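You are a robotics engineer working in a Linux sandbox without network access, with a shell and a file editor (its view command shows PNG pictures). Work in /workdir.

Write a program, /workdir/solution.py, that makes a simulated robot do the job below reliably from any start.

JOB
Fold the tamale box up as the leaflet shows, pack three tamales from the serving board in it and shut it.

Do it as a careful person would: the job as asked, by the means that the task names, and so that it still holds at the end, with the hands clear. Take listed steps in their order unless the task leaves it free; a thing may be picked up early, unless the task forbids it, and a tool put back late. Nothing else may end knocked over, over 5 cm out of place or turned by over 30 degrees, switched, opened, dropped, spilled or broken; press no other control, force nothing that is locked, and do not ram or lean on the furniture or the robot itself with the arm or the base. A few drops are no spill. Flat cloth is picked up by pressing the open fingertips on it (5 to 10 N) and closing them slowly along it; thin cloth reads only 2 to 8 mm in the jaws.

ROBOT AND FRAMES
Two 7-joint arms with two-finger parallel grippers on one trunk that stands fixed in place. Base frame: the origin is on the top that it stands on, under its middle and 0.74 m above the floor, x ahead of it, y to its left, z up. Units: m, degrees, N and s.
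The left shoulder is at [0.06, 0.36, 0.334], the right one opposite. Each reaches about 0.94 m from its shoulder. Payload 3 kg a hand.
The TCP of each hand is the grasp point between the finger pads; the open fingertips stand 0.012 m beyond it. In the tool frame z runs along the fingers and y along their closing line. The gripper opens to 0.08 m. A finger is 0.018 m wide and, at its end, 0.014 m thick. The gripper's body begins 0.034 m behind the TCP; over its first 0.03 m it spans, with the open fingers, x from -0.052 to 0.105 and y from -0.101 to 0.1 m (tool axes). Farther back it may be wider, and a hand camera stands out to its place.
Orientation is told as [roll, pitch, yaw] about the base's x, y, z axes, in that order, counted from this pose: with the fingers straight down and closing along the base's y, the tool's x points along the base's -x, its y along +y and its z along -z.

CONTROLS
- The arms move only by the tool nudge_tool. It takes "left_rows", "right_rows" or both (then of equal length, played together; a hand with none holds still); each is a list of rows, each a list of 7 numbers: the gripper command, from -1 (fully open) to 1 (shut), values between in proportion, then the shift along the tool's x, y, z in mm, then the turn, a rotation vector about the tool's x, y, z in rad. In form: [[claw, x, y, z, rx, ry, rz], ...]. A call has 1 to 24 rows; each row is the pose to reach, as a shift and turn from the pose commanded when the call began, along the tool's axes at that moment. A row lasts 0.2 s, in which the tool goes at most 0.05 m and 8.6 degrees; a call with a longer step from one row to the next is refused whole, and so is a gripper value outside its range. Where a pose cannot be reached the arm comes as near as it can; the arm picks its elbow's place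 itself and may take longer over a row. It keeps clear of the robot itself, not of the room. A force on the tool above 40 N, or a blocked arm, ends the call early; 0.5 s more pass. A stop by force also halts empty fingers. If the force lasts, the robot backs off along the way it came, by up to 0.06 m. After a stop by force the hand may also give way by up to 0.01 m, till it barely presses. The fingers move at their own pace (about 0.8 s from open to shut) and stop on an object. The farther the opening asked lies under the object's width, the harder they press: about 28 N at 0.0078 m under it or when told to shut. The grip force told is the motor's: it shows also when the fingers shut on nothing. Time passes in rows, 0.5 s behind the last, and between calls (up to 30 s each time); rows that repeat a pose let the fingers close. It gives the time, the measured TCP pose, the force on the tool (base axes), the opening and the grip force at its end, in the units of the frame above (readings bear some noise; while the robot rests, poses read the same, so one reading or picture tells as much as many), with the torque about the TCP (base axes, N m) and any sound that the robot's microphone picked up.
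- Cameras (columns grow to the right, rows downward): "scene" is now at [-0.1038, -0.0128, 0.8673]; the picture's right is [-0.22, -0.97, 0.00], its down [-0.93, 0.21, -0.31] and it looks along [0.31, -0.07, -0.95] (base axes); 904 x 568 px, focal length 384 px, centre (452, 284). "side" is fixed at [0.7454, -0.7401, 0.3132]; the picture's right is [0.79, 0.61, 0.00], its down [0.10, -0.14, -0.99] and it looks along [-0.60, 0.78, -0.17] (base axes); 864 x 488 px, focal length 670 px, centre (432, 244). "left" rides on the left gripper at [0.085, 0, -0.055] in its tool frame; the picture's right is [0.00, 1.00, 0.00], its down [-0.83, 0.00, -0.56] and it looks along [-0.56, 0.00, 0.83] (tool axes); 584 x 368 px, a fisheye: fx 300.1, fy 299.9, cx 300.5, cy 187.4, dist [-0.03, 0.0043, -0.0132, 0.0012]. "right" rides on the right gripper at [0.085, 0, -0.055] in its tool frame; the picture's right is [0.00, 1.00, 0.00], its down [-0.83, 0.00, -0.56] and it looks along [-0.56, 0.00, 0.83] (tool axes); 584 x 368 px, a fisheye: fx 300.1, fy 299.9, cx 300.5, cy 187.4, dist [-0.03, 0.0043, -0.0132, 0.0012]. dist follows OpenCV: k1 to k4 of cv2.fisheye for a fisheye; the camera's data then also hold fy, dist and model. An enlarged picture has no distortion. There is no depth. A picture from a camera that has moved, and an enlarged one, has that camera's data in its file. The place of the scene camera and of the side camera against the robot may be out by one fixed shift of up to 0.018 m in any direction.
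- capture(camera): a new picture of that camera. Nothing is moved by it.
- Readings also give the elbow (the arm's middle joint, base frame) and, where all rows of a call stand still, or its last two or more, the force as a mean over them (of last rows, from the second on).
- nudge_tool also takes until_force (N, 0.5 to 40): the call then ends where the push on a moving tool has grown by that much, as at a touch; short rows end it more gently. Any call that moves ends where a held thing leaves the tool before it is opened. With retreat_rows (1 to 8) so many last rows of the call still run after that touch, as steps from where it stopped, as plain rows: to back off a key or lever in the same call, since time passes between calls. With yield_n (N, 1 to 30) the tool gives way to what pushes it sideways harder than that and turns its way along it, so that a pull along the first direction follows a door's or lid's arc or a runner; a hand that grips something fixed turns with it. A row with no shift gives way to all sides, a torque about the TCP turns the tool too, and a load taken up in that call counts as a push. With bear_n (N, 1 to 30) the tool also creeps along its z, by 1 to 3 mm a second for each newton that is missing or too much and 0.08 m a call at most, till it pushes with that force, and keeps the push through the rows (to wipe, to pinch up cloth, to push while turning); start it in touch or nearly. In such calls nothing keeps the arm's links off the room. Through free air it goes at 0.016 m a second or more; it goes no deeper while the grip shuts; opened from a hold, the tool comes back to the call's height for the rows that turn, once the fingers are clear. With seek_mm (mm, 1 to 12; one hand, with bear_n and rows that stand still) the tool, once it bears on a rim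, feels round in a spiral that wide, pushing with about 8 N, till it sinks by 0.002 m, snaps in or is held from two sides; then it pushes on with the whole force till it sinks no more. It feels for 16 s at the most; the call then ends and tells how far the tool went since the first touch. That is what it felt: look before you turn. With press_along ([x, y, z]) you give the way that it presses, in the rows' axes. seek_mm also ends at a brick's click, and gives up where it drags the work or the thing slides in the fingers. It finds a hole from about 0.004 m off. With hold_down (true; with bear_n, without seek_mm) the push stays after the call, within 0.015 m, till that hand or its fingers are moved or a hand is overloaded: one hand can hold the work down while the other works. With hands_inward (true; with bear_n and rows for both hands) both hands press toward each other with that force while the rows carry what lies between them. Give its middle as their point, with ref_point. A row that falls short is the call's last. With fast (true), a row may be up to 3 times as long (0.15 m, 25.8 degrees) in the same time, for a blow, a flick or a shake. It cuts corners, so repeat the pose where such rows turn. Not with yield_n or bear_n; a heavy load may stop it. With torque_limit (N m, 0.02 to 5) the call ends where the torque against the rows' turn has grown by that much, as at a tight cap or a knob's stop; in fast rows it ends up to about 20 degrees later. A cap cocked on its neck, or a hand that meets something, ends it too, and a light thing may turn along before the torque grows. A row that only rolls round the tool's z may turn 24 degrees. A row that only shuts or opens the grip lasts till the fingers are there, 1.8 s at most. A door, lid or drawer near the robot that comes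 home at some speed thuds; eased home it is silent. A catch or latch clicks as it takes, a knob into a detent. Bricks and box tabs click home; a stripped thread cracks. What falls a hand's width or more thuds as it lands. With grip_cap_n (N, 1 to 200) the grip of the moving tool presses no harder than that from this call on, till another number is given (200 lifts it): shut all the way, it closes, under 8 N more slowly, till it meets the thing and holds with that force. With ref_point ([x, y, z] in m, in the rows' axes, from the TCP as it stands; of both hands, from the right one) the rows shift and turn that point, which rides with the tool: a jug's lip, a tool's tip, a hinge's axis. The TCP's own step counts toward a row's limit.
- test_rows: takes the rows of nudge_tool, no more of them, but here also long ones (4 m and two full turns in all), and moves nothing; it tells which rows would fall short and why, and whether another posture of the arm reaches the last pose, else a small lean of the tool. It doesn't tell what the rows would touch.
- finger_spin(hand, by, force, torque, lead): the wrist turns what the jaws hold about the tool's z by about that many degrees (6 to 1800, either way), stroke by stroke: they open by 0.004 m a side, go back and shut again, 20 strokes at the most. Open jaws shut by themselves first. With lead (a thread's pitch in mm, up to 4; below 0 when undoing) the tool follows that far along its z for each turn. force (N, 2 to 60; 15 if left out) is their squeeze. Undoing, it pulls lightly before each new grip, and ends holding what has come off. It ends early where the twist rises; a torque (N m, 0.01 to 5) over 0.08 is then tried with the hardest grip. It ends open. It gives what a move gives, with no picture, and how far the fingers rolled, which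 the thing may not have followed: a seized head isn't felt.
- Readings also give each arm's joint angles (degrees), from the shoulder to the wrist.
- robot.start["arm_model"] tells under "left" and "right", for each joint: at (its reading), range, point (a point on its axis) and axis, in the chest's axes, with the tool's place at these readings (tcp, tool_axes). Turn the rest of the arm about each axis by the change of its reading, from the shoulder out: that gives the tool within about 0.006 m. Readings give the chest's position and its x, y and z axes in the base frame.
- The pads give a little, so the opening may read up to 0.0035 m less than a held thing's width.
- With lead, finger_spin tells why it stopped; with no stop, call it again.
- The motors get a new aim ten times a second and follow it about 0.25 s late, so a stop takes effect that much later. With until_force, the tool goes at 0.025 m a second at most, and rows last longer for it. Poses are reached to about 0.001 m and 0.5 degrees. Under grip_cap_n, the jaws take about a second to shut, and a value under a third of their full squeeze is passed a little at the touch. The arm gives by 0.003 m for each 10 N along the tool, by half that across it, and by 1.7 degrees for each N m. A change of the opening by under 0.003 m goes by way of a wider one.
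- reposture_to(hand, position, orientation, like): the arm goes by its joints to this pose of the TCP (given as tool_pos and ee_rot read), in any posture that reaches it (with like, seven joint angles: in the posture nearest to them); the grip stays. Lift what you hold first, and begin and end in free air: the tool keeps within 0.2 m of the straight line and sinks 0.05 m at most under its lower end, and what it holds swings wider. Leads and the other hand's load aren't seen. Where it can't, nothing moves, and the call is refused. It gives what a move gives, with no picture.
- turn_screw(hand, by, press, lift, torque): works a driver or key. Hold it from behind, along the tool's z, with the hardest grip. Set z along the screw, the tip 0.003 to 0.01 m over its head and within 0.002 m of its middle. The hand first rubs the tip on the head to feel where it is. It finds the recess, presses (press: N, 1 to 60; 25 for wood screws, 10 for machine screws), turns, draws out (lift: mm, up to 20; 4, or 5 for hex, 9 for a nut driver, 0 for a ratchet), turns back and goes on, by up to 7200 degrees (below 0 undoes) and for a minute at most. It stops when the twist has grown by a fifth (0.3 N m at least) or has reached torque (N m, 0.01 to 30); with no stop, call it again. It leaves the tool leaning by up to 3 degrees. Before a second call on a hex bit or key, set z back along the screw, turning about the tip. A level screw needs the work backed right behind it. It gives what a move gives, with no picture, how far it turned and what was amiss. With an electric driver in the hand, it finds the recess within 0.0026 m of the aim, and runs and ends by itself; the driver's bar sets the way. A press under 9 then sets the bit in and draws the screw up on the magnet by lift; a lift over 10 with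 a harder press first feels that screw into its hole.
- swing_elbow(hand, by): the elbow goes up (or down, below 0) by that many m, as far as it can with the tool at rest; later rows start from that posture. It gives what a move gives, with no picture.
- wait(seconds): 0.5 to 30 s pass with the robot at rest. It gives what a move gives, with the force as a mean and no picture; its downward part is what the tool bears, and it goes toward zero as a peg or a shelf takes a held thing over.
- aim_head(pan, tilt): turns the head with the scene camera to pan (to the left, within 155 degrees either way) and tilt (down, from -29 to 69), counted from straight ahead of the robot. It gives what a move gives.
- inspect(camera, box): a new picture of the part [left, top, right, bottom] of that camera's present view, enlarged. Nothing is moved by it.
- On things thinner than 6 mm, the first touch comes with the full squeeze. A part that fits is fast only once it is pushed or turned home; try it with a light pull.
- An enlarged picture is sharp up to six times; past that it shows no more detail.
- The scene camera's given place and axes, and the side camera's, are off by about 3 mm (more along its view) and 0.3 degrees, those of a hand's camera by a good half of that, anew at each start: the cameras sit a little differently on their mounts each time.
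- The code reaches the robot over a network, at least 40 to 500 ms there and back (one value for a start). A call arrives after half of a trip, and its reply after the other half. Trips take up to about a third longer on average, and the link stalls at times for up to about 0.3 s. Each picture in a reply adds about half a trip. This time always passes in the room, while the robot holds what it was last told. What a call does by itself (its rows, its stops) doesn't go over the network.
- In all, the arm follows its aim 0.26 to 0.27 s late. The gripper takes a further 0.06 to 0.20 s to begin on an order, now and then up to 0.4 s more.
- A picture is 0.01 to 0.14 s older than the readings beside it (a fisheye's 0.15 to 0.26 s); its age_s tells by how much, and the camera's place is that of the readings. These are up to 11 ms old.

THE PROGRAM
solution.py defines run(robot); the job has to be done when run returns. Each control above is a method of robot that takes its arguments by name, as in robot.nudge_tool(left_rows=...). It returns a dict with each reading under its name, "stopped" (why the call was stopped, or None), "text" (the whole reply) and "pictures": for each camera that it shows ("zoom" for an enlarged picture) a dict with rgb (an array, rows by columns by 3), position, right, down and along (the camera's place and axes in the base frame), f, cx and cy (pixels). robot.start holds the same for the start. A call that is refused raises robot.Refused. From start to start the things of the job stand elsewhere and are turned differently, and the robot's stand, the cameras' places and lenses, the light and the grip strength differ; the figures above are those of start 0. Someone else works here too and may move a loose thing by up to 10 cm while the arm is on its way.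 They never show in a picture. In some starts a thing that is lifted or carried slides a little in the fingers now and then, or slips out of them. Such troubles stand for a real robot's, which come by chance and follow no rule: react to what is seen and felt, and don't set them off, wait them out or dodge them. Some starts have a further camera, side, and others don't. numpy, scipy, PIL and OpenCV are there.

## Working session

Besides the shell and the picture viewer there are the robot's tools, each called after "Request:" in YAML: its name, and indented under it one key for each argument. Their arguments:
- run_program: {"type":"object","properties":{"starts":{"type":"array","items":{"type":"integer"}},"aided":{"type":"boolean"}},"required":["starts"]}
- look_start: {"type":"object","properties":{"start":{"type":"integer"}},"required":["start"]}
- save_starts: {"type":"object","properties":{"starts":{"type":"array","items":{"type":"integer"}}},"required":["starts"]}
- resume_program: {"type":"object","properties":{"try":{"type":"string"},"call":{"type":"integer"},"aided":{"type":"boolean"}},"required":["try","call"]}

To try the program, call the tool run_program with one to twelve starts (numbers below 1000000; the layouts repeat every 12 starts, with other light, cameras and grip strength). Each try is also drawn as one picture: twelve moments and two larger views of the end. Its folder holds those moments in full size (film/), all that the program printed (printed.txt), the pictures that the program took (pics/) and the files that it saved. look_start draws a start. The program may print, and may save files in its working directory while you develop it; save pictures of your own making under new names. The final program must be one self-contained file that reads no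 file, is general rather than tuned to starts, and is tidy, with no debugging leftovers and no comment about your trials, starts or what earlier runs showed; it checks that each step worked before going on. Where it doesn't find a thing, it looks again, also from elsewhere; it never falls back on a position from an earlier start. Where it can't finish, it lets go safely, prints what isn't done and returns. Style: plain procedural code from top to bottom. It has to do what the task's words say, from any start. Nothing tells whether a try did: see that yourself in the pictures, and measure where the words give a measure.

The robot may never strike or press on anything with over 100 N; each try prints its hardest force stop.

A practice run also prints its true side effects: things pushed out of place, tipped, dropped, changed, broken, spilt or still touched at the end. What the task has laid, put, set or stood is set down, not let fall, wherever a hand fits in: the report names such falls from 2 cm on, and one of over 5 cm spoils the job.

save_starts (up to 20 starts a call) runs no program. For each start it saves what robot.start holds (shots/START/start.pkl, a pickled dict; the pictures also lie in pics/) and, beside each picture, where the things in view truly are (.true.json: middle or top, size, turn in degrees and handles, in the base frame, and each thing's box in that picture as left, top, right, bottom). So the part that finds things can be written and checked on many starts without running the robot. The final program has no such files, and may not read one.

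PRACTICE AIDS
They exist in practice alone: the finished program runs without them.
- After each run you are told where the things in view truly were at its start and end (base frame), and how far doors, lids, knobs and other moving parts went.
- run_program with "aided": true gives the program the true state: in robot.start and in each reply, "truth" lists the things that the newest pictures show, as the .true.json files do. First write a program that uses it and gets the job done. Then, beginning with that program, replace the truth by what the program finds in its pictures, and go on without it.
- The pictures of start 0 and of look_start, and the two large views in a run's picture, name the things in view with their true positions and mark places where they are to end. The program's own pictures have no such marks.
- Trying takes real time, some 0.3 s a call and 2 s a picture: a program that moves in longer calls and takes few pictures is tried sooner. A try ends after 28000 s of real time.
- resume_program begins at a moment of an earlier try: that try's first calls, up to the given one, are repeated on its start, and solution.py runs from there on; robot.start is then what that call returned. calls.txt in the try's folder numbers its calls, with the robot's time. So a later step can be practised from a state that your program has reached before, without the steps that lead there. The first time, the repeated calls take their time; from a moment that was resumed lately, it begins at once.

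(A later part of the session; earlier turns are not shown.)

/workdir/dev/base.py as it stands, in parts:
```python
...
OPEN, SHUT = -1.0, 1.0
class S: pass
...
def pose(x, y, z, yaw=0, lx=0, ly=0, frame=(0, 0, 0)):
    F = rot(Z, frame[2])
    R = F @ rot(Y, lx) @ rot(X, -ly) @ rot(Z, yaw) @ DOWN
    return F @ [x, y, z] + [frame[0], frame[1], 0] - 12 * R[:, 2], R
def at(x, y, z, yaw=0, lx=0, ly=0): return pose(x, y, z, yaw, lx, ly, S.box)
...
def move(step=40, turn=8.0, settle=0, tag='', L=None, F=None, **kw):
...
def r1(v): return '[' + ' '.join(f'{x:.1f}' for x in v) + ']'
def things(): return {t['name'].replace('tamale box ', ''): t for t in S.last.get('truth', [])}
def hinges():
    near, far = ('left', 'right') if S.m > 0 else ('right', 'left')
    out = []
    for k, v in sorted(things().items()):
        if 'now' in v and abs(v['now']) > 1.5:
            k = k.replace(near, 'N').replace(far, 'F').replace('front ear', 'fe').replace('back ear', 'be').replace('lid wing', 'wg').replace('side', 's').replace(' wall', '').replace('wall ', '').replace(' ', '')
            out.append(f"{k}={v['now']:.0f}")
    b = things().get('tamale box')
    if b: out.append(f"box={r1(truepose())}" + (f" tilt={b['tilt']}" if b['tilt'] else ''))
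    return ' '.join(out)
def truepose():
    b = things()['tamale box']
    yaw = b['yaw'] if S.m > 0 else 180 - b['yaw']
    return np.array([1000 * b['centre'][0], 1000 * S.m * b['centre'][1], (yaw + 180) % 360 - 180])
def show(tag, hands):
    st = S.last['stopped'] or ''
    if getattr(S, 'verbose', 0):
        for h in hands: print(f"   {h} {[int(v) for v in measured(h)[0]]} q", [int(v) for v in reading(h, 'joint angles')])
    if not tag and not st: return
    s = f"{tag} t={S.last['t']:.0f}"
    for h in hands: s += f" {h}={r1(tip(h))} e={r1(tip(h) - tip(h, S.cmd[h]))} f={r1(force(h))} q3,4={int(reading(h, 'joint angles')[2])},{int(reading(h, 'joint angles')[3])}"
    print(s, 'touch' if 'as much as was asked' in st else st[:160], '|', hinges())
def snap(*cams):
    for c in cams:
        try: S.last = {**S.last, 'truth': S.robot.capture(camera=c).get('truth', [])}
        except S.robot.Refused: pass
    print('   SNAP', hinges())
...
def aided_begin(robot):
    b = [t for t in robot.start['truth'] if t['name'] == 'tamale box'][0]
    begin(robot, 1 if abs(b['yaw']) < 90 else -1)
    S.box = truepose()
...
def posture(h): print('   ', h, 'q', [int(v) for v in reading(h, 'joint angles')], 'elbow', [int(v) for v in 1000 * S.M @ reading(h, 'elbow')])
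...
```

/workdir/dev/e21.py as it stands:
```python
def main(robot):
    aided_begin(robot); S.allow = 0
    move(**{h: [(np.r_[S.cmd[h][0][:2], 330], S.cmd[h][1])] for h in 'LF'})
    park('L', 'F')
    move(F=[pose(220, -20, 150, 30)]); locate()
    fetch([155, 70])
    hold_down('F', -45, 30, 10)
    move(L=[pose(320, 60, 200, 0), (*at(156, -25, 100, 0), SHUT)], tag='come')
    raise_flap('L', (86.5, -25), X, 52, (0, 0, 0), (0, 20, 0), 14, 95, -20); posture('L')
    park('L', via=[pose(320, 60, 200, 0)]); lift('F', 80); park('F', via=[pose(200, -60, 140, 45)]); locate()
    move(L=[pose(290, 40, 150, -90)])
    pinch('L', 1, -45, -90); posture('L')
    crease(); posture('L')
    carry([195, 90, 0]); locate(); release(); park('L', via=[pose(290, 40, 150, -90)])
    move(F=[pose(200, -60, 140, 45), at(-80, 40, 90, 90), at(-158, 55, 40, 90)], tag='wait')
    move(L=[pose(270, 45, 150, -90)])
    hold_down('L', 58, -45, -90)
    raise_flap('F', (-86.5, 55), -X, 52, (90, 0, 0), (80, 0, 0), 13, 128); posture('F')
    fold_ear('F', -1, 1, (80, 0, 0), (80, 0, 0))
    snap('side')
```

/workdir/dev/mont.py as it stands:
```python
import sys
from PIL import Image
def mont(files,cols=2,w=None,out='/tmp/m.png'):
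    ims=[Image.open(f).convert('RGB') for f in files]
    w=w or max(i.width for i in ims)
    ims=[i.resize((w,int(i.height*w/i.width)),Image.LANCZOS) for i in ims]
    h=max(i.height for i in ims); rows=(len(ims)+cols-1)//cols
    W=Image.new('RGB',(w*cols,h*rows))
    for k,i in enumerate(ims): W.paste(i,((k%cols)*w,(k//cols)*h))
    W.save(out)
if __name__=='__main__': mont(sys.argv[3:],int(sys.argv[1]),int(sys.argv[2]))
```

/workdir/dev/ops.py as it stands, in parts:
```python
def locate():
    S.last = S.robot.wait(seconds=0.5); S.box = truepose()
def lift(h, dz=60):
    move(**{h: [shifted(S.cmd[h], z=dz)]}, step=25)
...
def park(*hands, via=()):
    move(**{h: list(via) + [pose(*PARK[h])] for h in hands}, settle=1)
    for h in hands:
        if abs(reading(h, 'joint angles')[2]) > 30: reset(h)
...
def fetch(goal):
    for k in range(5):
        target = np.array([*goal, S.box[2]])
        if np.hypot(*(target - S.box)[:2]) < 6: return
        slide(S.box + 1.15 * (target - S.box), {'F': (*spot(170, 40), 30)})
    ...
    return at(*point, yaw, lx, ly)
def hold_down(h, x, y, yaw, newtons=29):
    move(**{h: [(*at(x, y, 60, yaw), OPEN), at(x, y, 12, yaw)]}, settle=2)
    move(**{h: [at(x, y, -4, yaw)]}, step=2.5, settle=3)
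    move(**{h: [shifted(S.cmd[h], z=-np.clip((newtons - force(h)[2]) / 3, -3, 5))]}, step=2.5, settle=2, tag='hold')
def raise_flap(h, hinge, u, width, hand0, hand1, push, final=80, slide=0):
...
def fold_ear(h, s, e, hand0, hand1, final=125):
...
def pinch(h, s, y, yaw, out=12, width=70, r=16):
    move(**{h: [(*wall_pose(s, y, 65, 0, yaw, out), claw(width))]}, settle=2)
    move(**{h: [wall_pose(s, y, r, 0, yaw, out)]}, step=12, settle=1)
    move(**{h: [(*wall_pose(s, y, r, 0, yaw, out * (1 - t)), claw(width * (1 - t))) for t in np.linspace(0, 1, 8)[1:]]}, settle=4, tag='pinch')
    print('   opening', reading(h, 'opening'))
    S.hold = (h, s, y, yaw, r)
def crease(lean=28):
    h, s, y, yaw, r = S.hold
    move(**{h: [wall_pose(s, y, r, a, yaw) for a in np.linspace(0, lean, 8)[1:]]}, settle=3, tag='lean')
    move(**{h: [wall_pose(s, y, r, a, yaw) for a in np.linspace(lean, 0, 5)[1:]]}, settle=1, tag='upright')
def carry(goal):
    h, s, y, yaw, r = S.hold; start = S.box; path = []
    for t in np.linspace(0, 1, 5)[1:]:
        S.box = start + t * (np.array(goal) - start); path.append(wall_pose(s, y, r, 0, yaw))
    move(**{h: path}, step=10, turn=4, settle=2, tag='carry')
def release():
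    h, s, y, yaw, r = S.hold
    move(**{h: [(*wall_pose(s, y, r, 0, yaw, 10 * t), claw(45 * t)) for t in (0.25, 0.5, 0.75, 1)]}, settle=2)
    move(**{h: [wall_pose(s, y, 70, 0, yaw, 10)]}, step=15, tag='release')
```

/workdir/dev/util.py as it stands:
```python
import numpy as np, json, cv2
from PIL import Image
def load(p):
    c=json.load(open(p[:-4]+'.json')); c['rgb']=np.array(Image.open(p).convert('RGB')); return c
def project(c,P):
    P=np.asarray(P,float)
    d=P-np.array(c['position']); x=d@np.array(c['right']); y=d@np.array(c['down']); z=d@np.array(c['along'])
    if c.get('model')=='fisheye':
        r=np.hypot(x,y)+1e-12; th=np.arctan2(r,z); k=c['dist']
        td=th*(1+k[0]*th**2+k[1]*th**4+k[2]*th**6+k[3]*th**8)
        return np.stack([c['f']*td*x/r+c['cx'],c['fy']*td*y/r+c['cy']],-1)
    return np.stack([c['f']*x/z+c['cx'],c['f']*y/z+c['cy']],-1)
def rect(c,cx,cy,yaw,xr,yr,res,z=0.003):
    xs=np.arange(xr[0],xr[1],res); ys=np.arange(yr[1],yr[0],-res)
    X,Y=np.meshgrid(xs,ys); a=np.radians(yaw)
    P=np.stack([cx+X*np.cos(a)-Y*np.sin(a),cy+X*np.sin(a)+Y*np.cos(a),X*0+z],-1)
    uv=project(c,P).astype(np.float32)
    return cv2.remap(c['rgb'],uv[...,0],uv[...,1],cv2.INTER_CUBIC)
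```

Request:
run_program:
  starts: [7]
  aided: true

```text
start 7: the program ran to its end; ended at 31 s after 15 calls; force stops 1, the hardest at 40 N; side effects: tamale box is still touched; tamale box back is still touched; picture: runs/031_start7/film.png
truly, at the start (base frame, m): tamale box middle [0.139, -0.133, 0.002], turned 174.0 degrees; tamale middle [0.146, 0.195, 0.022], turned -180.0 degrees; tamale box inside top [0.139, -0.135, 0.003], turned 174.0 degrees; tamale middle [0.228, 0.195, 0.022], turned -175.0 degrees; tamale middle [0.064, 0.195, 0.022], turned 175.0 degrees; box leaflet middle [0.466, -0.182, 0.133], turned -87.0 degrees; door lever middle [0.772, 0.612, 0.281], turned to -0.0 degrees (shut 0.0, open 40.0); tamale box left front ear middle [0.261, -0.045, 0.002], turned to -0.0 degrees (shut 90.0, open 0.0); serving board middle [0.146, 0.195, 0.006], turned -90.0 degrees; tamale box left side middle [0.252, -0.144, 0.002], turned to -0.0 degrees (shut 90.0, open 0.0)
truly, at the end (base frame, m): tamale box middle [0.154, -0.071, 0.002], turned 174.0 degrees; tamale middle [0.146, 0.195, 0.022], turned -180.0 degrees; tamale box inside top [0.154, -0.073, 0.003], turned 174.0 degrees; tamale middle [0.228, 0.195, 0.022], turned -175.0 degrees; tamale middle [0.064, 0.195, 0.022], turned 175.0 degrees; tamale box right side middle [0.041, -0.06, 0.002], turned to 0.2 degrees (shut 90.0, open 0.0); tamale box back wall middle [0.144, -0.171, 0.002], turned to -0.0 degrees (shut 90.0, open 0.0); tamale box right back ear middle [0.031, -0.16, 0.002], turned to 0.3 degrees (shut 90.0, open 0.0); tamale box left side middle [0.266, -0.082, 0.002], turned to 0.1 degrees (shut 90.0, open 0.0); tamale box left front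 ear middle [0.276, 0.017, 0.002], turned to 0.0 degrees (shut 90.0, open 0.0); tamale box front wall middle [0.164, 0.029, 0.002], turned to 0.0 degrees (shut 90.0, open 0.0); tamale box right front ear middle [0.051, 0.04, 0.002], turned to 0.0 degrees (shut 90.0, open 0.0); tamale box left back ear middle [0.256, -0.182, 0.002], turned to 0.1 degrees (shut 90.0, open 0.0); tamale box wall top middle [0.167, 0.059, 0.002], turned to 0.3 degrees (shut 90.0, open 0.0); tamale box lid middle [0.134, -0.267, 0.002], turned to -0.0 degrees (shut 90.0, open 0.0); tamale box right lid wing middle [0.032, -0.26, 0.002], turned to 0.0 degrees (shut 90.0, open 0.0)
truly, parts that move: door lever turns from 0 (shut) to 40 (open) degrees: -0 at the start, -0 to -0 on the way, -0 at the end; tamale box left front ear turns from 90 (shut) to 0 (open) degrees: -0 at the start, -0 to -0 on the way, 0 at the end; tamale box left side turns from 90 (shut) to 0 (open) degrees: -0 at the start, -0 to 0.1 on the way, 0.1 at the end; tamale box inner wall turns from 90 (shut) to 0 (open) degrees: -0 at the start, -0 to -0 on the way, -0 at the end; tamale box left back ear turns from 90 (shut) to 0 (open) degrees: 0 at the start, 0 to 0.1 on the way, 0.1 at the end; tamale box wall top turns from 90 (shut) to 0 (open) degrees: -0 at the start, -0 to 0.3 on the way, 0.3 at the end; tamale box front wall turns from 90 (shut) to 0 (open) degrees: -0 at the start, -0 to -0 on the way, 0 at the end; tamale box left lid wing turns from 90 (shut) to 0 (open) degrees: 0 at the start, 0 to 0 on the way, 0 at the end
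press t=13 F=[20.7 -95.1 3.3] e=[-0.4 0.7 2.3] f=[-0.4 -1.5 6.6] q3,4=18,147  | box=[139.0 133.0 6.0]
slide t=17 F=[30.2 -169.6 3.2] e=[-1.7 0.1 2.2] f=[0.1 2.5 7.0] q3,4=8,157  | box=[154.0 71.0 6.0]
hold t=26 F=[-44.3 30.4 2.9] e=[0.7 0.4 10.2] f=[0.5 -8.9 29.2] q3,4=21,139  | box=[154.0 71.0 6.0]
come t=29 L=[155.4 -24.1 98.9] e=[-0.6 0.9 -1.1] f=[0.6 -0.5 0.6] q3,4=18,158  | box=[154.0 71.0 6.0]
 t=31 L=[157.0 -23.9 89.7] e=[4.5 1.1 77.7] f=[1.7 0.2 0.4] q3,4=32,158 stopped in row 2 (left hand): the force on the tool passed its limit at 40 N (the readings are from after the stop); the commanded pose is now the measured one | box=[154.0 71.0 6.0]
    L q [15, 3, 32, 158, -7, 19, 61] elbow [132, 295, 643]
    F q [55, 29, 22, 139, -40, 16, 97] elbow [158, -161, 573]
   SNAP box=[154.0 71.0 6.0]
ABORTED
```

```bash
cd /workdir; sed -i 's/newtons=29/newtons=23/' dev/ops.py; cat dev/base.py dev/ops.py dev/e21.py > solution.py
```

```text
(no output)
```

Request:
run_program:
  starts: [7]
  aided: true

```text
start 7: the program ran to its end; ended at 110 s after 50 calls; force stops 0; side effects: none; picture: runs/032_start7/film.png
truly, at the start (base frame, m): tamale box middle [0.139, -0.133, 0.002], turned 174.0 degrees; tamale middle [0.146, 0.195, 0.022], turned -180.0 degrees; tamale box inside top [0.139, -0.135, 0.003], turned 174.0 degrees; tamale middle [0.228, 0.195, 0.022], turned -175.0 degrees; tamale middle [0.064, 0.195, 0.022], turned 175.0 degrees; box leaflet middle [0.466, -0.182, 0.133], turned -87.0 degrees; door lever middle [0.772, 0.612, 0.281], turned to -0.0 degrees (shut 0.0, open 40.0); tamale box left front ear middle [0.261, -0.045, 0.002], turned to -0.0 degrees (shut 90.0, open 0.0); serving board middle [0.146, 0.195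, 0.006], turned -90.0 degrees; tamale box left side middle [0.252, -0.144, 0.002], turned to -0.0 degrees (shut 90.0, open 0.0)
truly, at the end (base frame, m): tamale box middle [0.191, -0.092, 0.002], turned -179.0 degrees; tamale middle [0.146, 0.195, 0.022], turned -180.0 degrees; tamale box inside top [0.191, -0.094, 0.003], turned -179.0 degrees; tamale middle [0.228, 0.195, 0.022], turned -175.0 degrees; tamale middle [0.064, 0.195, 0.022], turned 175.0 degrees; tamale box right back ear middle [0.079, -0.193, 0.002], turned to 0.2 degrees (shut 90.0, open 0.0); tamale box right side middle [0.078, -0.093, 0.002], turned to 0.2 degrees (shut 90.0, open 0.0); tamale box back wall middle [0.192, -0.193, 0.002], turned to 0.0 degrees (shut 90.0, open 0.0); tamale box right front ear middle [0.077, 0.007, 0.002], turned to 0.0 degrees (shut 90.0, open 0.0); tamale box right lid wing middle [0.091, -0.293, 0.002], turned to 0.1 degrees (shut 90.0, open 0.0); tamale box lid middle [0.193, -0.289, 0.002], turned to -0.0 degrees (shut 90.0, open 0.0); tamale box front wall middle [0.19, 0.008, 0.002], turned to 0.1 degrees (shut 90.0, open 0.0); tamale box wall top middle [0.19, 0.038, 0.002], turned to 0.2 degrees (shut 90.0, open 0.0); box leaflet middle [0.483, -0.175, 0.133], turned -91.0 degrees; tamale box left back ear middle [0.291, -0.191, 0.025], turned to 0.1 degrees (shut 90.0, open 0.0); tamale box left side middle [0.291, -0.091, 0.025], turned to 60.5 degrees (shut 90.0, open 0.0)
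truly, parts that move: door lever turns from 0 (shut) to 40 (open) degrees: -0 at the start, -0 to -0 on the way, -0 at the end; tamale box left front ear turns from 90 (shut) to 0 (open) degrees: -0 at the start, -0 to -0 on the way, 0 at the end; tamale box left side turns from 90 (shut) to 0 (open) degrees: -0 at the start, -0 to 117.8 on the way, 60.5 at the end; tamale box inner wall turns from 90 (shut) to 0 (open) degrees: -0 at the start, -0 to -0 on the way, -0 at the end; tamale box left back ear turns from 90 (shut) to 0 (open) degrees: 0 at the start, 0 to 0.1 on the way, 0.1 at the end; tamale box wall top turns from 90 (shut) to 0 (open) degrees: -0 at the start, -0 to 0.2 on the way, 0.2 at the end; tamale box front wall turns from 90 (shut) to 0 (open) degrees: -0 at the start, -0 to 0.2 on the way, 0.1 at the end; tamale box left lid wing turns from 90 (shut) to 0 (open) degrees: 0 at the start, 0 to 0 on the way, 0 at the end
=8,157  | box=[152.0 80.0 6.0]
press t=22 F=[13.9 -41.4 3.2] e=[0.1 0.3 2.2] f=[0.4 -0.9 6.1] q3,4=20,147  | box=[152.0 80.0 6.0]
slide t=24 F=[16.4 -51.9 3.3] e=[0.4 1.6 2.3] f=[-1.0 2.2 5.7] q3,4=19,148  | box=[154.0 76.0 6.0]
press t=30 F=[12.1 -36.9 3.2] e=[-0.0 0.6 2.2] f=[-0.9 -1.9 6.6] q3,4=20,147  | box=[154.0 76.0 6.0]
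slide t=32 F=[13.4 -43.0 3.3] e=[0.8 1.5 2.3] f=[-1.3 1.9 5.5] q3,4=19,147  | box=[155.0 72.0 6.0]
hold t=40 F=[-44.8 31.6 3.1] e=[0.2 1.6 8.3] f=[-1.3 -5.3 22.5] q3,4=23,139  | box=[155.0 72.0 6.0]
come t=43 L=[156.2 -25.2 100.9] e=[0.2 -0.2 0.9] f=[-0.3 -0.3 0.1] q3,4=19,158  | box=[155.0 72.0 6.0]
land t=50 L=[153.1 -25.8 0.3] e=[0.6 -0.8 1.9] f=[-0.2 -1.0 6.0] q3,4=14,151  | box=[155.0 72.0 6.0]
push t=54 L=[148.0 -25.2 0.4] e=[5.1 -0.2 0.2] f=[11.0 0.4 0.8] q3,4=13,151  | box=[155.0 72.0 6.0]
push t=55 L=[146.7 -25.5 0.6] e=[5.3 -0.5 0.4] f=[12.8 -1.2 -0.1] q3,4=12,152  | box=[154.0 72.0 5.0]
arc60 t=60 L=[118.4 -25.4 43.7] e=[2.7 -0.4 1.9] f=[4.4 0.1 1.5] q3,4=41,156  | Fs=64 box=[153.0 72.0 5.0]
drop t=64 L=[149.8 -26.0 7.8] e=[-0.7 -1.0 -0.2] f=[0.0 1.3 0.1] q3,4=28,150  | Fs=29 box=[153.0 72.0 5.0]
up t=68 L=[93.6 -45.6 33.3] e=[1.2 -0.6 1.0] f=[4.0 0.9 -1.0] q3,4=56,150  | Fs=91 box=[153.0 71.0 5.0]
back t=71 L=[132.7 -45.0 66.9] e=[-0.3 -0.0 -0.2] f=[-0.3 -0.9 1.3] q3,4=64,148  | Fs=46 box=[153.0 72.0 5.0]
    L q [-24, 31, 64, 148, -25, 34, 68] elbow [268, 370, 588]
pinch t=92 L=[86.8 -45.6 20.6] e=[0.3 -0.6 3.1] f=[-0.8 -0.5 9.2] q3,4=6,157  | Fs=81 box=[150.0 71.0 5.0]
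   opening 0.0055
    L q [50, 16, 6, 157, -15, 6, -13] elbow [158, 224, 610]
lean t=95 L=[79.0 -45.6 18.2] e=[0.1 -0.6 2.6] f=[-2.6 1.0 10.9] q3,4=-57,160  | Fs=118 box=[155.0 71.0 5.0]
upright t=97 L=[87.6 -45.7 20.7] e=[1.1 -0.7 3.2] f=[-1.2 -1.9 10.9] q3,4=4,157  | Fs=90 box=[155.0 71.0 5.0]
    L q [53, 16, 4, 157, -13, 5, -14] elbow [157, 221, 612]
carry t=99 L=[87.0 -44.4 20.6] e=[0.5 0.6 3.1] f=[-3.6 -0.8 11.6] q3,4=6,156  | Fs=89 box=[195.0 91.0 0.0]
release t=103 L=[96.1 -45.4 71.2] e=[-0.4 -0.4 -0.3] f=[0.0 -0.7 0.2] q3,4=15,157  | Fs=60 box=[191.0 92.0 -1.0]
   SHORT wait [('left ', "row 15 (row 15: the arm would meet the robot's body; short by 0.011 m and 0.0 degrees)")]
wait t=110 F=[-149.2 53.2 46.5] e=[8.8 -1.8 6.5] f=[0.4 0.4 -0.7] q3,4=43,132  | Fs=60 box=[191.0 92.0 -1.0]
    L q [24, -28, 5, 150, 2, 58, -32] elbow [-17, 387, 650]
    F q [43, 33, 43, 132, -46, 31, 34] elbow [184, -164, 565]
   SNAP Fs=60 box=[191.0 92.0 -1.0]
ABORTED
```

```bash
cd /workdir; python - <<'EOF'
import json,glob
for s in range(12):
    seen={}
    for f in glob.glob(f'shots/{s}/pics/*.true.json'):
        for t in json.load(open(f))['things']:
            if 'leaflet' in t['name'] or 'board' in t['name']: seen[t['name']]={k:v for k,v in t.items() if k not in('box','name','tilt')}
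    print(s,seen)
EOF
python dev/mont.py 2 800 runs/032_start7/pics/*_side.png
```

```text
0 {}
1 {'box leaflet': {'centre': [0.461, -0.203, 0.133], 'size': [0.42, 0.193, 0.265], 'yaw': -90.0, 'foot_top_z': [0.0, 0.265]}}
2 {'box leaflet': {'centre': [0.411, -0.19, 0.133], 'size': [0.42, 0.193, 0.265], 'yaw': -90.0, 'foot_top_z': [0.0, 0.265]}}
3 {'box leaflet': {'centre': [0.483, -0.201, 0.133], 'size': [0.42, 0.193, 0.265], 'yaw': -86.0, 'foot_top_z': [0.0, 0.265]}}
4 {'box leaflet': {'centre': [0.442, -0.232, 0.133], 'size': [0.42, 0.193, 0.265], 'yaw': -108.0, 'foot_top_z': [0.0, 0.265]}}
5 {'box leaflet': {'centre': [0.451, -0.234, 0.133], 'size': [0.42, 0.193, 0.265], 'yaw': -87.0, 'foot_top_z': [0.0, 0.265]}}
6 {'box leaflet': {'centre': [0.459, -0.215, 0.133], 'size': [0.42, 0.193, 0.265], 'yaw': -83.0, 'foot_top_z': [0.0, 0.265]}}
7 {'box leaflet': {'centre': [0.466, -0.182, 0.133], 'size': [0.42, 0.193, 0.265], 'yaw': -87.0, 'foot_top_z': [0.0, 0.265]}, 'serving board': {'centre': [0.146, 0.195, 0.006], 'size': [0.13, 0.26, 0.012], 'yaw': -90.0, 'foot_top_z': [0.0, 0.012]}}
8 {'box leaflet': {'centre': [0.49, -0.182, 0.133], 'size': [0.42, 0.193, 0.265], 'yaw': -80.0, 'foot_top_z': [0.0, 0.265]}}
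9 {'box leaflet': {'centre': [0.446, -0.17, 0.133], 'size': [0.42, 0.193, 0.265], 'yaw': -90.0, 'foot_top_z': [0.0, 0.265]}}
10 {}
11 {}
```

View /workdir/runs/032_start7/film.png

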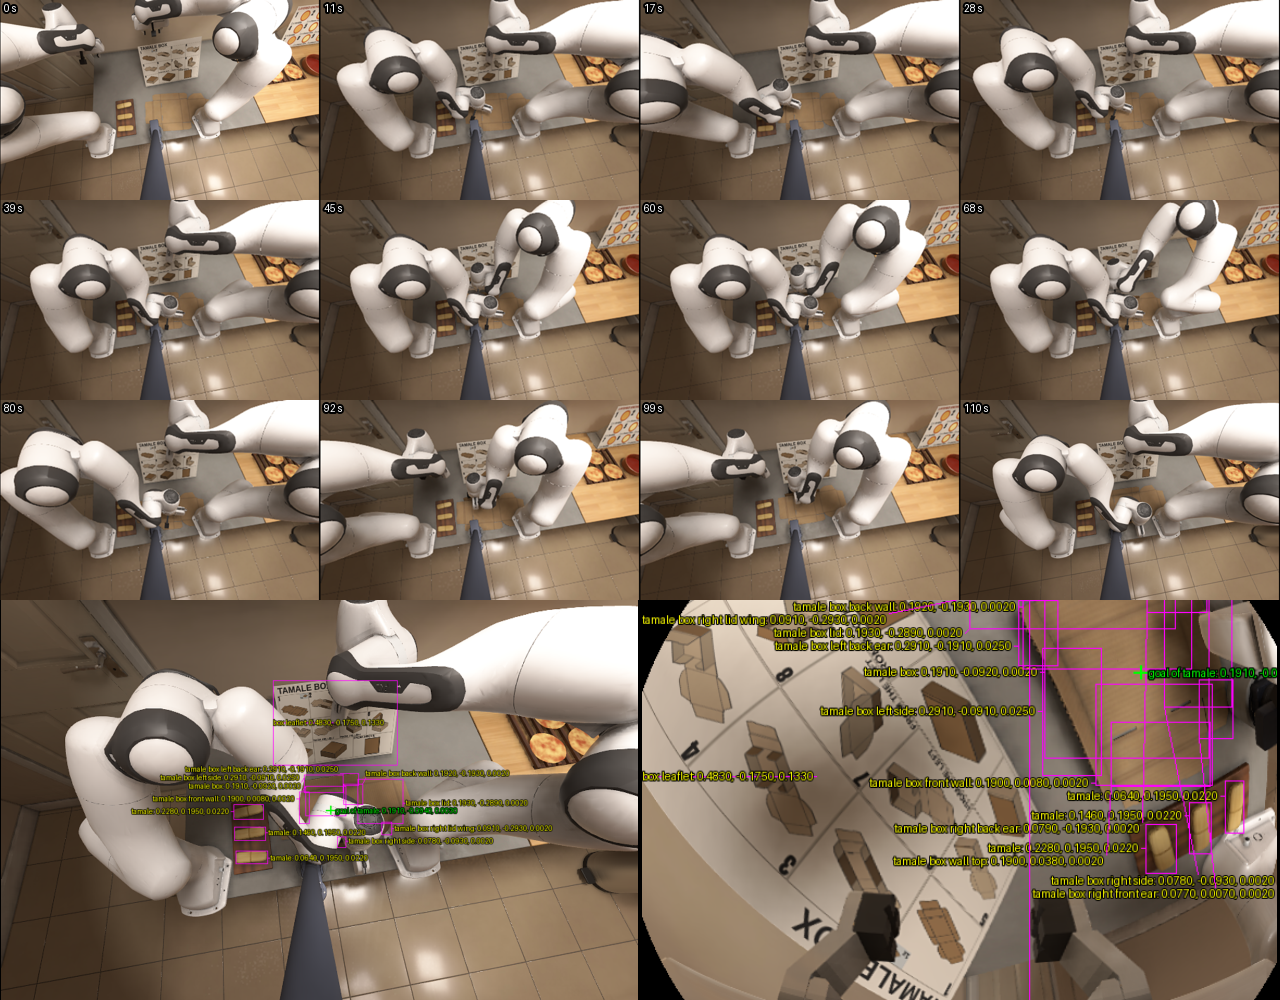

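```bash
cd /workdir; cat > /tmp/a.py <<'EOF'
import sys; sys.path.insert(0,'dev')
from util import *
import os
ims=[]
for s,(cx,cy,yaw) in ((2,(0.411,-0.19,-90)),(7,(0.466,-0.182,-87)),(8,(0.49,-0.182,-80)),(3,(0.483,-0.201,-86))):
  for cam in ('scene','side'):
    p=f'shots/{s}/pics/000_{cam}.png'
    if not os.path.exists(p): continue
    c=load(p); im=c['rgb'].copy(); a=np.radians(yaw+90); R=np.array([[np.cos(a),-np.sin(a),0],[np.sin(a),np.cos(a),0],[0,0,1]])
    for top,col in ((0,(255,0,0)),(0.036,(0,0,255))):
        P=np.array([[-0.0965,-0.21,0],[top,-0.21,0.265],[top,0.21,0.265],[-0.0965,0.21,0]])@R.T+[cx,cy,0]
        uv=project(c,P); cv2.polylines(im,[uv.astype(np.int32)],True,col,1)
    ims.append(cv2.resize(im,(640,400)))
while len(ims)%3: ims.append(ims[0]*0)
Image.fromarray(np.vstack([np.hstack(ims[i:i+3]) for i in range(0,len(ims),3)])).save('/tmp/m.png')
EOF
python /tmp/a.py
```

```text
(no output)
```

View /tmp/m.png

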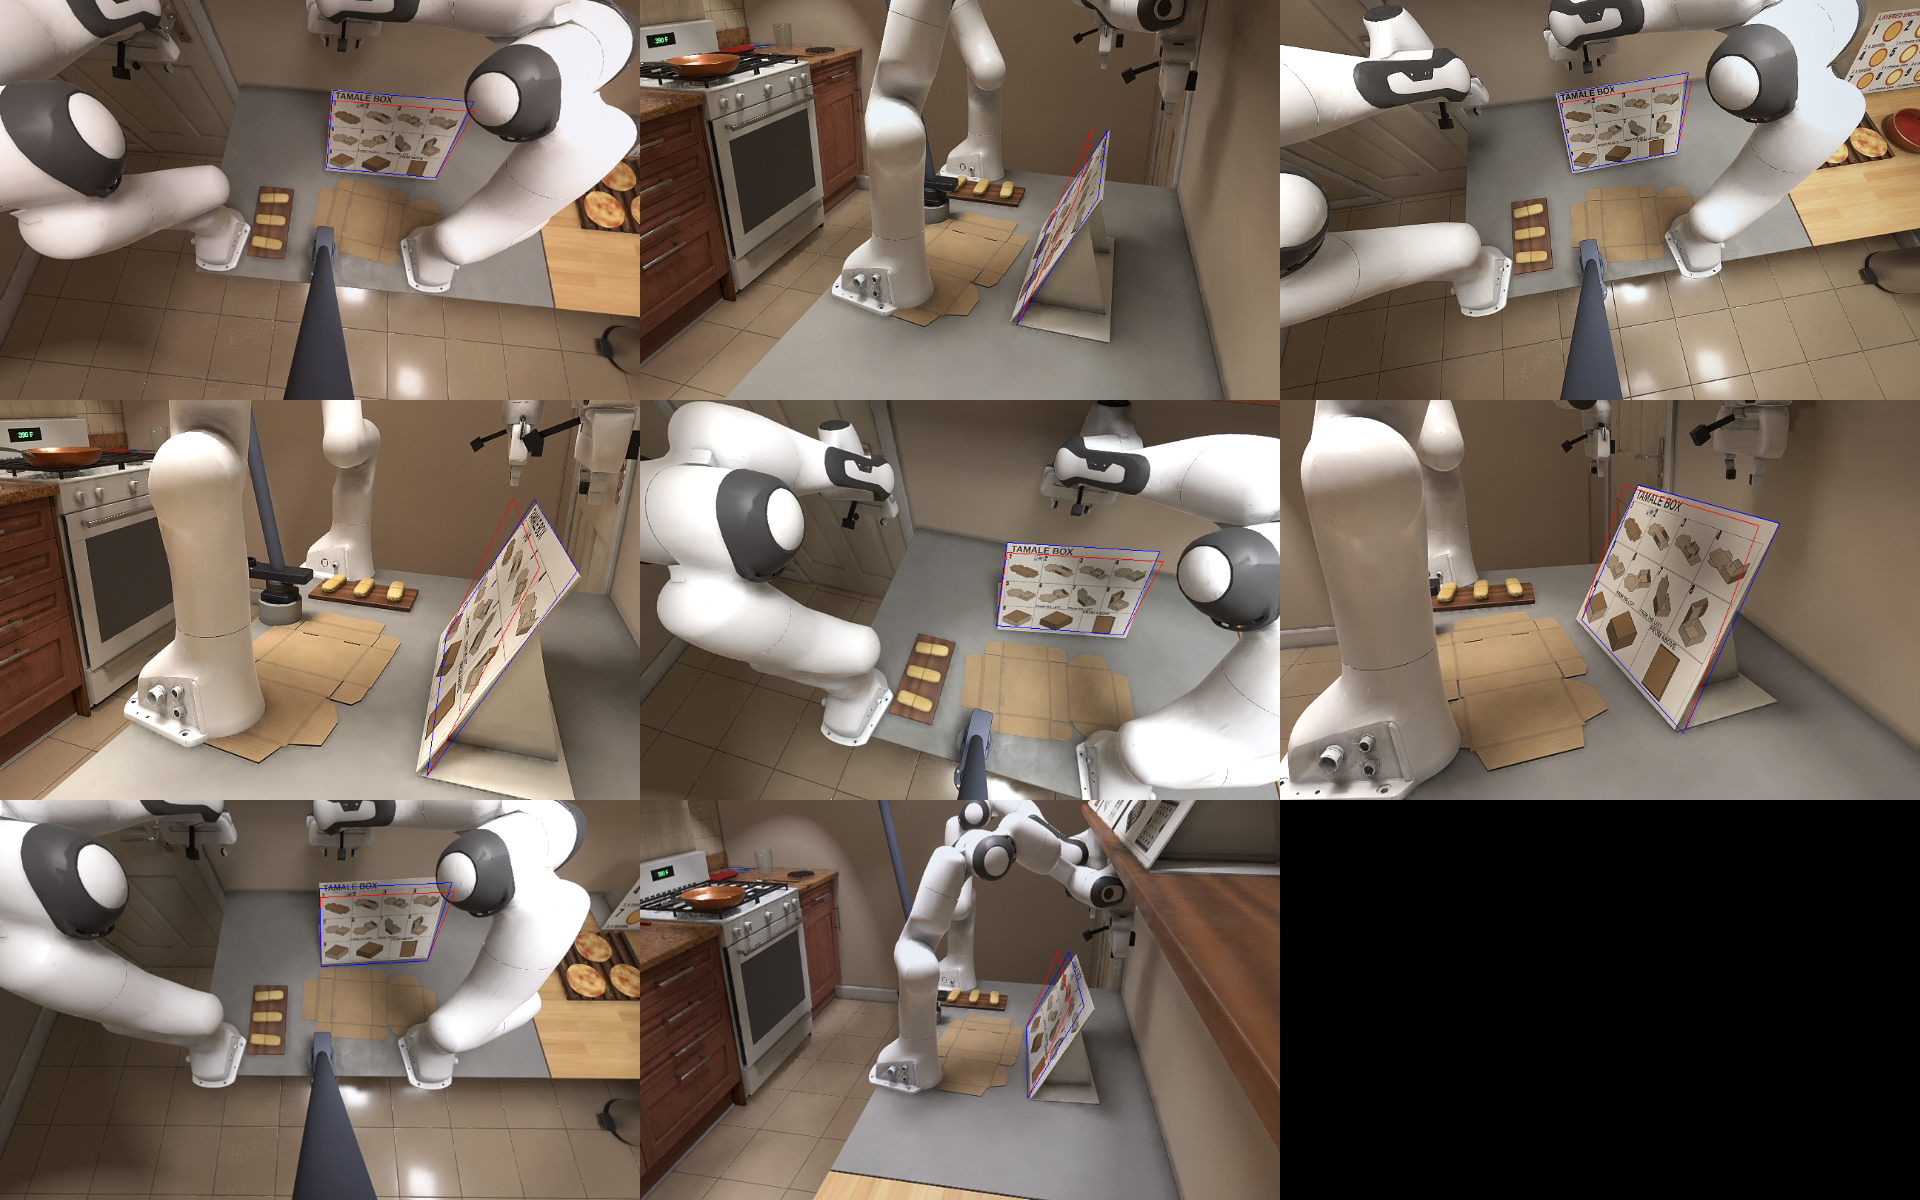

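```bash
cd /workdir; python - <<'EOF'
s=open('dev/base.py').read()
s=s.replace("""    b = things().get('tamale box')
""","""    for k in ('box leaflet', 'serving board'):
        if k in things():
            c = 1000 * np.array(things()[k]['centre']); S.seen = getattr(S, 'seen', {})
            if np.abs(c - S.seen.setdefault(k, c)).max() > 1.5: out.append(f'MOVED {k} {r1(c - S.seen[k])}'); S.seen[k] = c
    b = things().get('tamale box')
""")
s=s.replace("    S.box = truepose()\ndef press","    S.box = truepose(); hinges()\ndef press")
s=s.replace("    if not tag and not st: return\n","    if not tag and not st:\n        text = hinges()\n        if 'MOVED' in text: print('   ', S.last['t'], text)\n        return\n")
open('dev/base.py','w').write(s)
s=open('dev/ops.py').read()
s=s.replace("if np.hypot(*(target - S.box)[:2]) < 6: return","if np.hypot(*(target - S.box)[:2]) < 11: return")
open('dev/ops.py','w').write(s)
EOF
cat > dev/e21.py <<'EOF'
def main(robot):
    aided_begin(robot); S.allow = 0
    move(**{h: [(np.r_[S.cmd[h][0][:2], 330], S.cmd[h][1])] for h in 'LF'})
    park('L', 'F')
    move(F=[pose(220, -20, 150, 30)]); locate()
    fetch([155, 70])
    hold_down('F', -45, 30, 10)
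    move(L=[pose(320, 60, 200, 0), (*at(156, -25, 100, 0), SHUT)], tag='come')
    raise_flap('L', (86.5, -25), X, 52, (0, 0, 0), (0, 20, 0), 14, 98, -20); posture('L')
    park('L', via=[pose(320, 60, 200, 0)]); lift('F', 80); park('F', via=[pose(200, -60, 140, 45)]); locate()
    move(L=[pose(290, 40, 150, -90)])
    pinch('L', 1, -45, -90); posture('L')
    crease(); posture('L')
    carry([195, 108, 0]); locate(); release(); park('L', via=[pose(290, 40, 150, -90)]); locate()
    move(F=[pose(200, -60, 140, 45), at(-80, 40, 90, 90), at(-158, 55, 40, 90, 8)], tag='wait')
    move(L=[pose(270, 60, 150, -90)])
    hold_down('L', 58, -45, -90)
    raise_flap('F', (-86.5, 55), -X, 52, (90, 8, 0), (80, 0, 0), 13, 128); posture('F')
    fold_ear('F', -1, 1, (80, 0, 0), (80, 0, 0))
    snap('side')
EOF
cat dev/base.py dev/ops.py dev/e21.py > solution.py
```

```text
(no output)
```

Request:
run_program:
  starts: [7]
  aided: true

```text
start 7: the program ran to its end; ended at 132 s after 56 calls; force stops 0; side effects: tamale box is still touched; tamale box left side is still touched; picture: runs/033_start7/film.png
truly, at the start (base frame, m): tamale box middle [0.139, -0.133, 0.002], turned 174.0 degrees; tamale middle [0.146, 0.195, 0.022], turned -180.0 degrees; tamale box inside top [0.139, -0.135, 0.003], turned 174.0 degrees; tamale middle [0.228, 0.195, 0.022], turned -175.0 degrees; tamale middle [0.064, 0.195, 0.022], turned 175.0 degrees; box leaflet middle [0.466, -0.182, 0.133], turned -87.0 degrees; door lever middle [0.772, 0.612, 0.281], turned to -0.0 degrees (shut 0.0, open 40.0); tamale box left front ear middle [0.261, -0.045, 0.002], turned to -0.0 degrees (shut 90.0, open 0.0); serving board middle [0.146, 0.195, 0.006], turned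 -90.0 degrees; tamale box left side middle [0.252, -0.144, 0.002], turned to -0.0 degrees (shut 90.0, open 0.0)
truly, at the end (base frame, m): tamale box middle [0.189, -0.107, 0.002], turned -178.0 degrees; tamale middle [0.146, 0.195, 0.022], turned -180.0 degrees; tamale box inside top [0.189, -0.109, 0.003], turned -178.0 degrees; tamale middle [0.228, 0.195, 0.022], turned -175.0 degrees; tamale middle [0.064, 0.195, 0.022], turned 175.0 degrees; tamale box right back ear middle [0.079, -0.21, 0.002], turned to 0.4 degrees (shut 90.0, open 0.0); tamale box right side middle [0.076, -0.11, 0.002], turned to -0.0 degrees (shut 90.0, open 0.0); tamale box left side middle [0.302, -0.104, 0.002], turned to 0.0 degrees (shut 90.0, open 0.0); tamale box left front ear middle [0.299, -0.004, 0.002], turned to 0.0 degrees (shut 90.0, open 0.0); tamale box front wall middle [0.186, -0.006, 0.002], turned to 0.1 degrees (shut 90.0, open 0.0); tamale box wall top middle [0.186, 0.024, 0.002], turned to 0.3 degrees (shut 90.0, open 0.0); tamale box back wall middle [0.192, -0.208, 0.002], turned to 0.0 degrees (shut 90.0, open 0.0); tamale box inner wall middle [0.185, 0.053, 0.002], turned to -0.0 degrees (shut 90.0, open 0.0); tamale box right lid wing middle [0.092, -0.309, 0.002], turned to 0.2 degrees (shut 90.0, open 0.0); tamale box left back ear middle [0.305, -0.204, 0.002], turned to 0.0 degrees (shut 90.0, open 0.0); tamale box right front ear middle [0.073, -0.01, 0.002], turned to 0.2 degrees (shut 90.0, open 0.0)
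truly, parts that move: door lever turns from 0 (shut) to 40 (open) degrees: -0 at the start, -0 to -0 on the way, -0 at the end; tamale box left front ear turns from 90 (shut) to 0 (open) degrees: -0 at the start, -0 to -0 on the way, 0 at the end; tamale box left side turns from 90 (shut) to 0 (open) degrees: -0 at the start, -0 to 114.2 on the way, 0 at the end; tamale box inner wall turns from 90 (shut) to 0 (open) degrees: -0 at the start, -0 to -0 on the way, -0 at the end; tamale box left back ear turns from 90 (shut) to 0 (open) degrees: 0 at the start, 0 to 0 on the way, 0 at the end; tamale box wall top turns from 90 (shut) to 0 (open) degrees: -0 at the start, -0 to 0.3 on the way, 0.3 at the end; tamale box front wall turns from 90 (shut) to 0 (open) degrees: -0 at the start, -0 to 0.1 on the way, 0.1 at the end; tamale box left lid wing turns from 90 (shut) to 0 (open) degrees: 0 at the start, 0 to 0 on the way, 0 at the end
q3,4=42,157  | Fs=58 box=[148.0 75.0 5.0]
drop t=49 L=[151.1 -24.3 8.7] e=[0.6 0.7 0.7] f=[0.6 0.4 0.0] q3,4=29,151  | Fs=26 box=[149.0 75.0 5.0]
up t=53 L=[92.5 -44.2 32.8] e=[2.1 0.8 0.3] f=[3.8 1.2 0.2] q3,4=56,151  | Fs=93 box=[149.0 75.0 5.0]
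back t=56 L=[131.7 -44.2 66.9] e=[-1.2 0.8 -0.2] f=[1.1 -0.3 0.9] q3,4=65,148  | Fs=46 box=[149.0 75.0 5.0]
    L q [-24, 31, 65, 148, -25, 34, 69] elbow [268, 372, 587]
    68.5 Fs=46 MOVED box leaflet [63.0 -9.0 0.0] box=[149.0 74.0 5.0]
pinch t=78 L=[86.5 -46.4 20.0] e=[-0.0 -1.4 2.5] f=[-1.3 -0.7 8.1] q3,4=5,158  | Fs=83 box=[145.0 72.0 5.0]
   opening 0.0045
    L q [51, 16, 5, 158, -15, 5, -12] elbow [158, 221, 613]
lean t=80 L=[77.9 -44.5 16.8] e=[-1.1 0.5 1.2] f=[-0.2 -0.4 2.7] q3,4=-56,161  | Fs=114 box=[146.0 74.0 5.0]
upright t=82 L=[86.6 -45.6 15.9] e=[0.1 -0.6 -1.6] f=[0.1 -0.5 -0.5] q3,4=3,158  | Fs=90 box=[149.0 74.0 5.0]
    L q [53, 17, 3, 158, -14, 4, -13] elbow [157, 218, 612]
carry t=85 L=[87.1 -45.6 16.0] e=[0.6 -0.6 -1.5] f=[-0.2 0.1 -0.0] q3,4=5,158  | Fs=89 box=[195.0 107.0 0.0]
release t=89 L=[96.3 -46.2 71.9] e=[-0.2 -1.2 0.4] f=[-0.5 0.1 -0.3] q3,4=17,159  | Fs=59 box=[189.0 107.0 -1.0]
wait t=97 F=[-159.4 54.5 41.3] e=[-1.4 -0.5 1.3] f=[0.2 0.4 -0.2] q3,4=37,130  | Fs=59 box=[189.0 107.0 -1.0]
hold t=107 L=[58.1 -46.0 3.1] e=[0.1 -1.0 7.1] f=[-0.0 4.6 23.1] q3,4=-116,151  | box=[188.0 108.0 -1.0]
land t=112 F=[-158.2 55.7 2.0] e=[0.2 0.7 0.6] f=[-0.1 -1.1 2.5] q3,4=32,127  | box=[188.0 108.0 -1.0]
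push t=116 F=[-152.3 55.8 3.0] e=[-3.3 0.8 0.4] f=[-6.6 1.6 0.0] q3,4=32,127  | box=[188.0 108.0 -1.0]
push t=118 F=[-150.4 56.0 3.3] e=[-4.3 1.0 0.7] f=[-9.7 1.9 -0.1] q3,4=33,127  | box=[189.0 107.0 -1.0]
push t=119 F=[-146.4 56.6 4.7] e=[-1.8 1.6 2.1] f=[-6.7 -0.2 5.6] q3,4=33,127  | box=[189.0 107.0 -2.0]
push t=120 F=[-144.4 56.7 4.3] e=[-2.7 1.7 1.7] f=[-6.9 -0.8 7.2] q3,4=33,127  | box=[189.0 107.0 -2.0]
arc60 t=125 F=[-123.8 54.5 44.7] e=[0.4 -0.5 0.5] f=[-0.4 -0.3 0.2] q3,4=38,130  | box=[189.0 107.0 -2.0]
drop t=129 F=[-156.4 55.5 9.5] e=[-0.1 0.5 -0.4] f=[-0.6 0.3 -0.2] q3,4=34,128  | box=[189.0 107.0 -2.0]
   SHORT up [('left ', 'row 14 (row 14: the arm would meet the other arm; short by 0.003 m and 1.0 degrees)')]
up t=132 F=[-106.8 55.4 31.5] e=[-28.5 0.4 -1.9] f=[-0.3 0.4 0.1] q3,4=28,129  | box=[189.0 107.0 -2.0]
    L q [152, -55, -116, 151, -93, 47, 25] elbow [343, 424, 486]
    F q [54, 31, 28, 129, -34, 26, 30] elbow [163, -152, 564]
   SNAP box=[189.0 107.0 -2.0]
ABORTED
```

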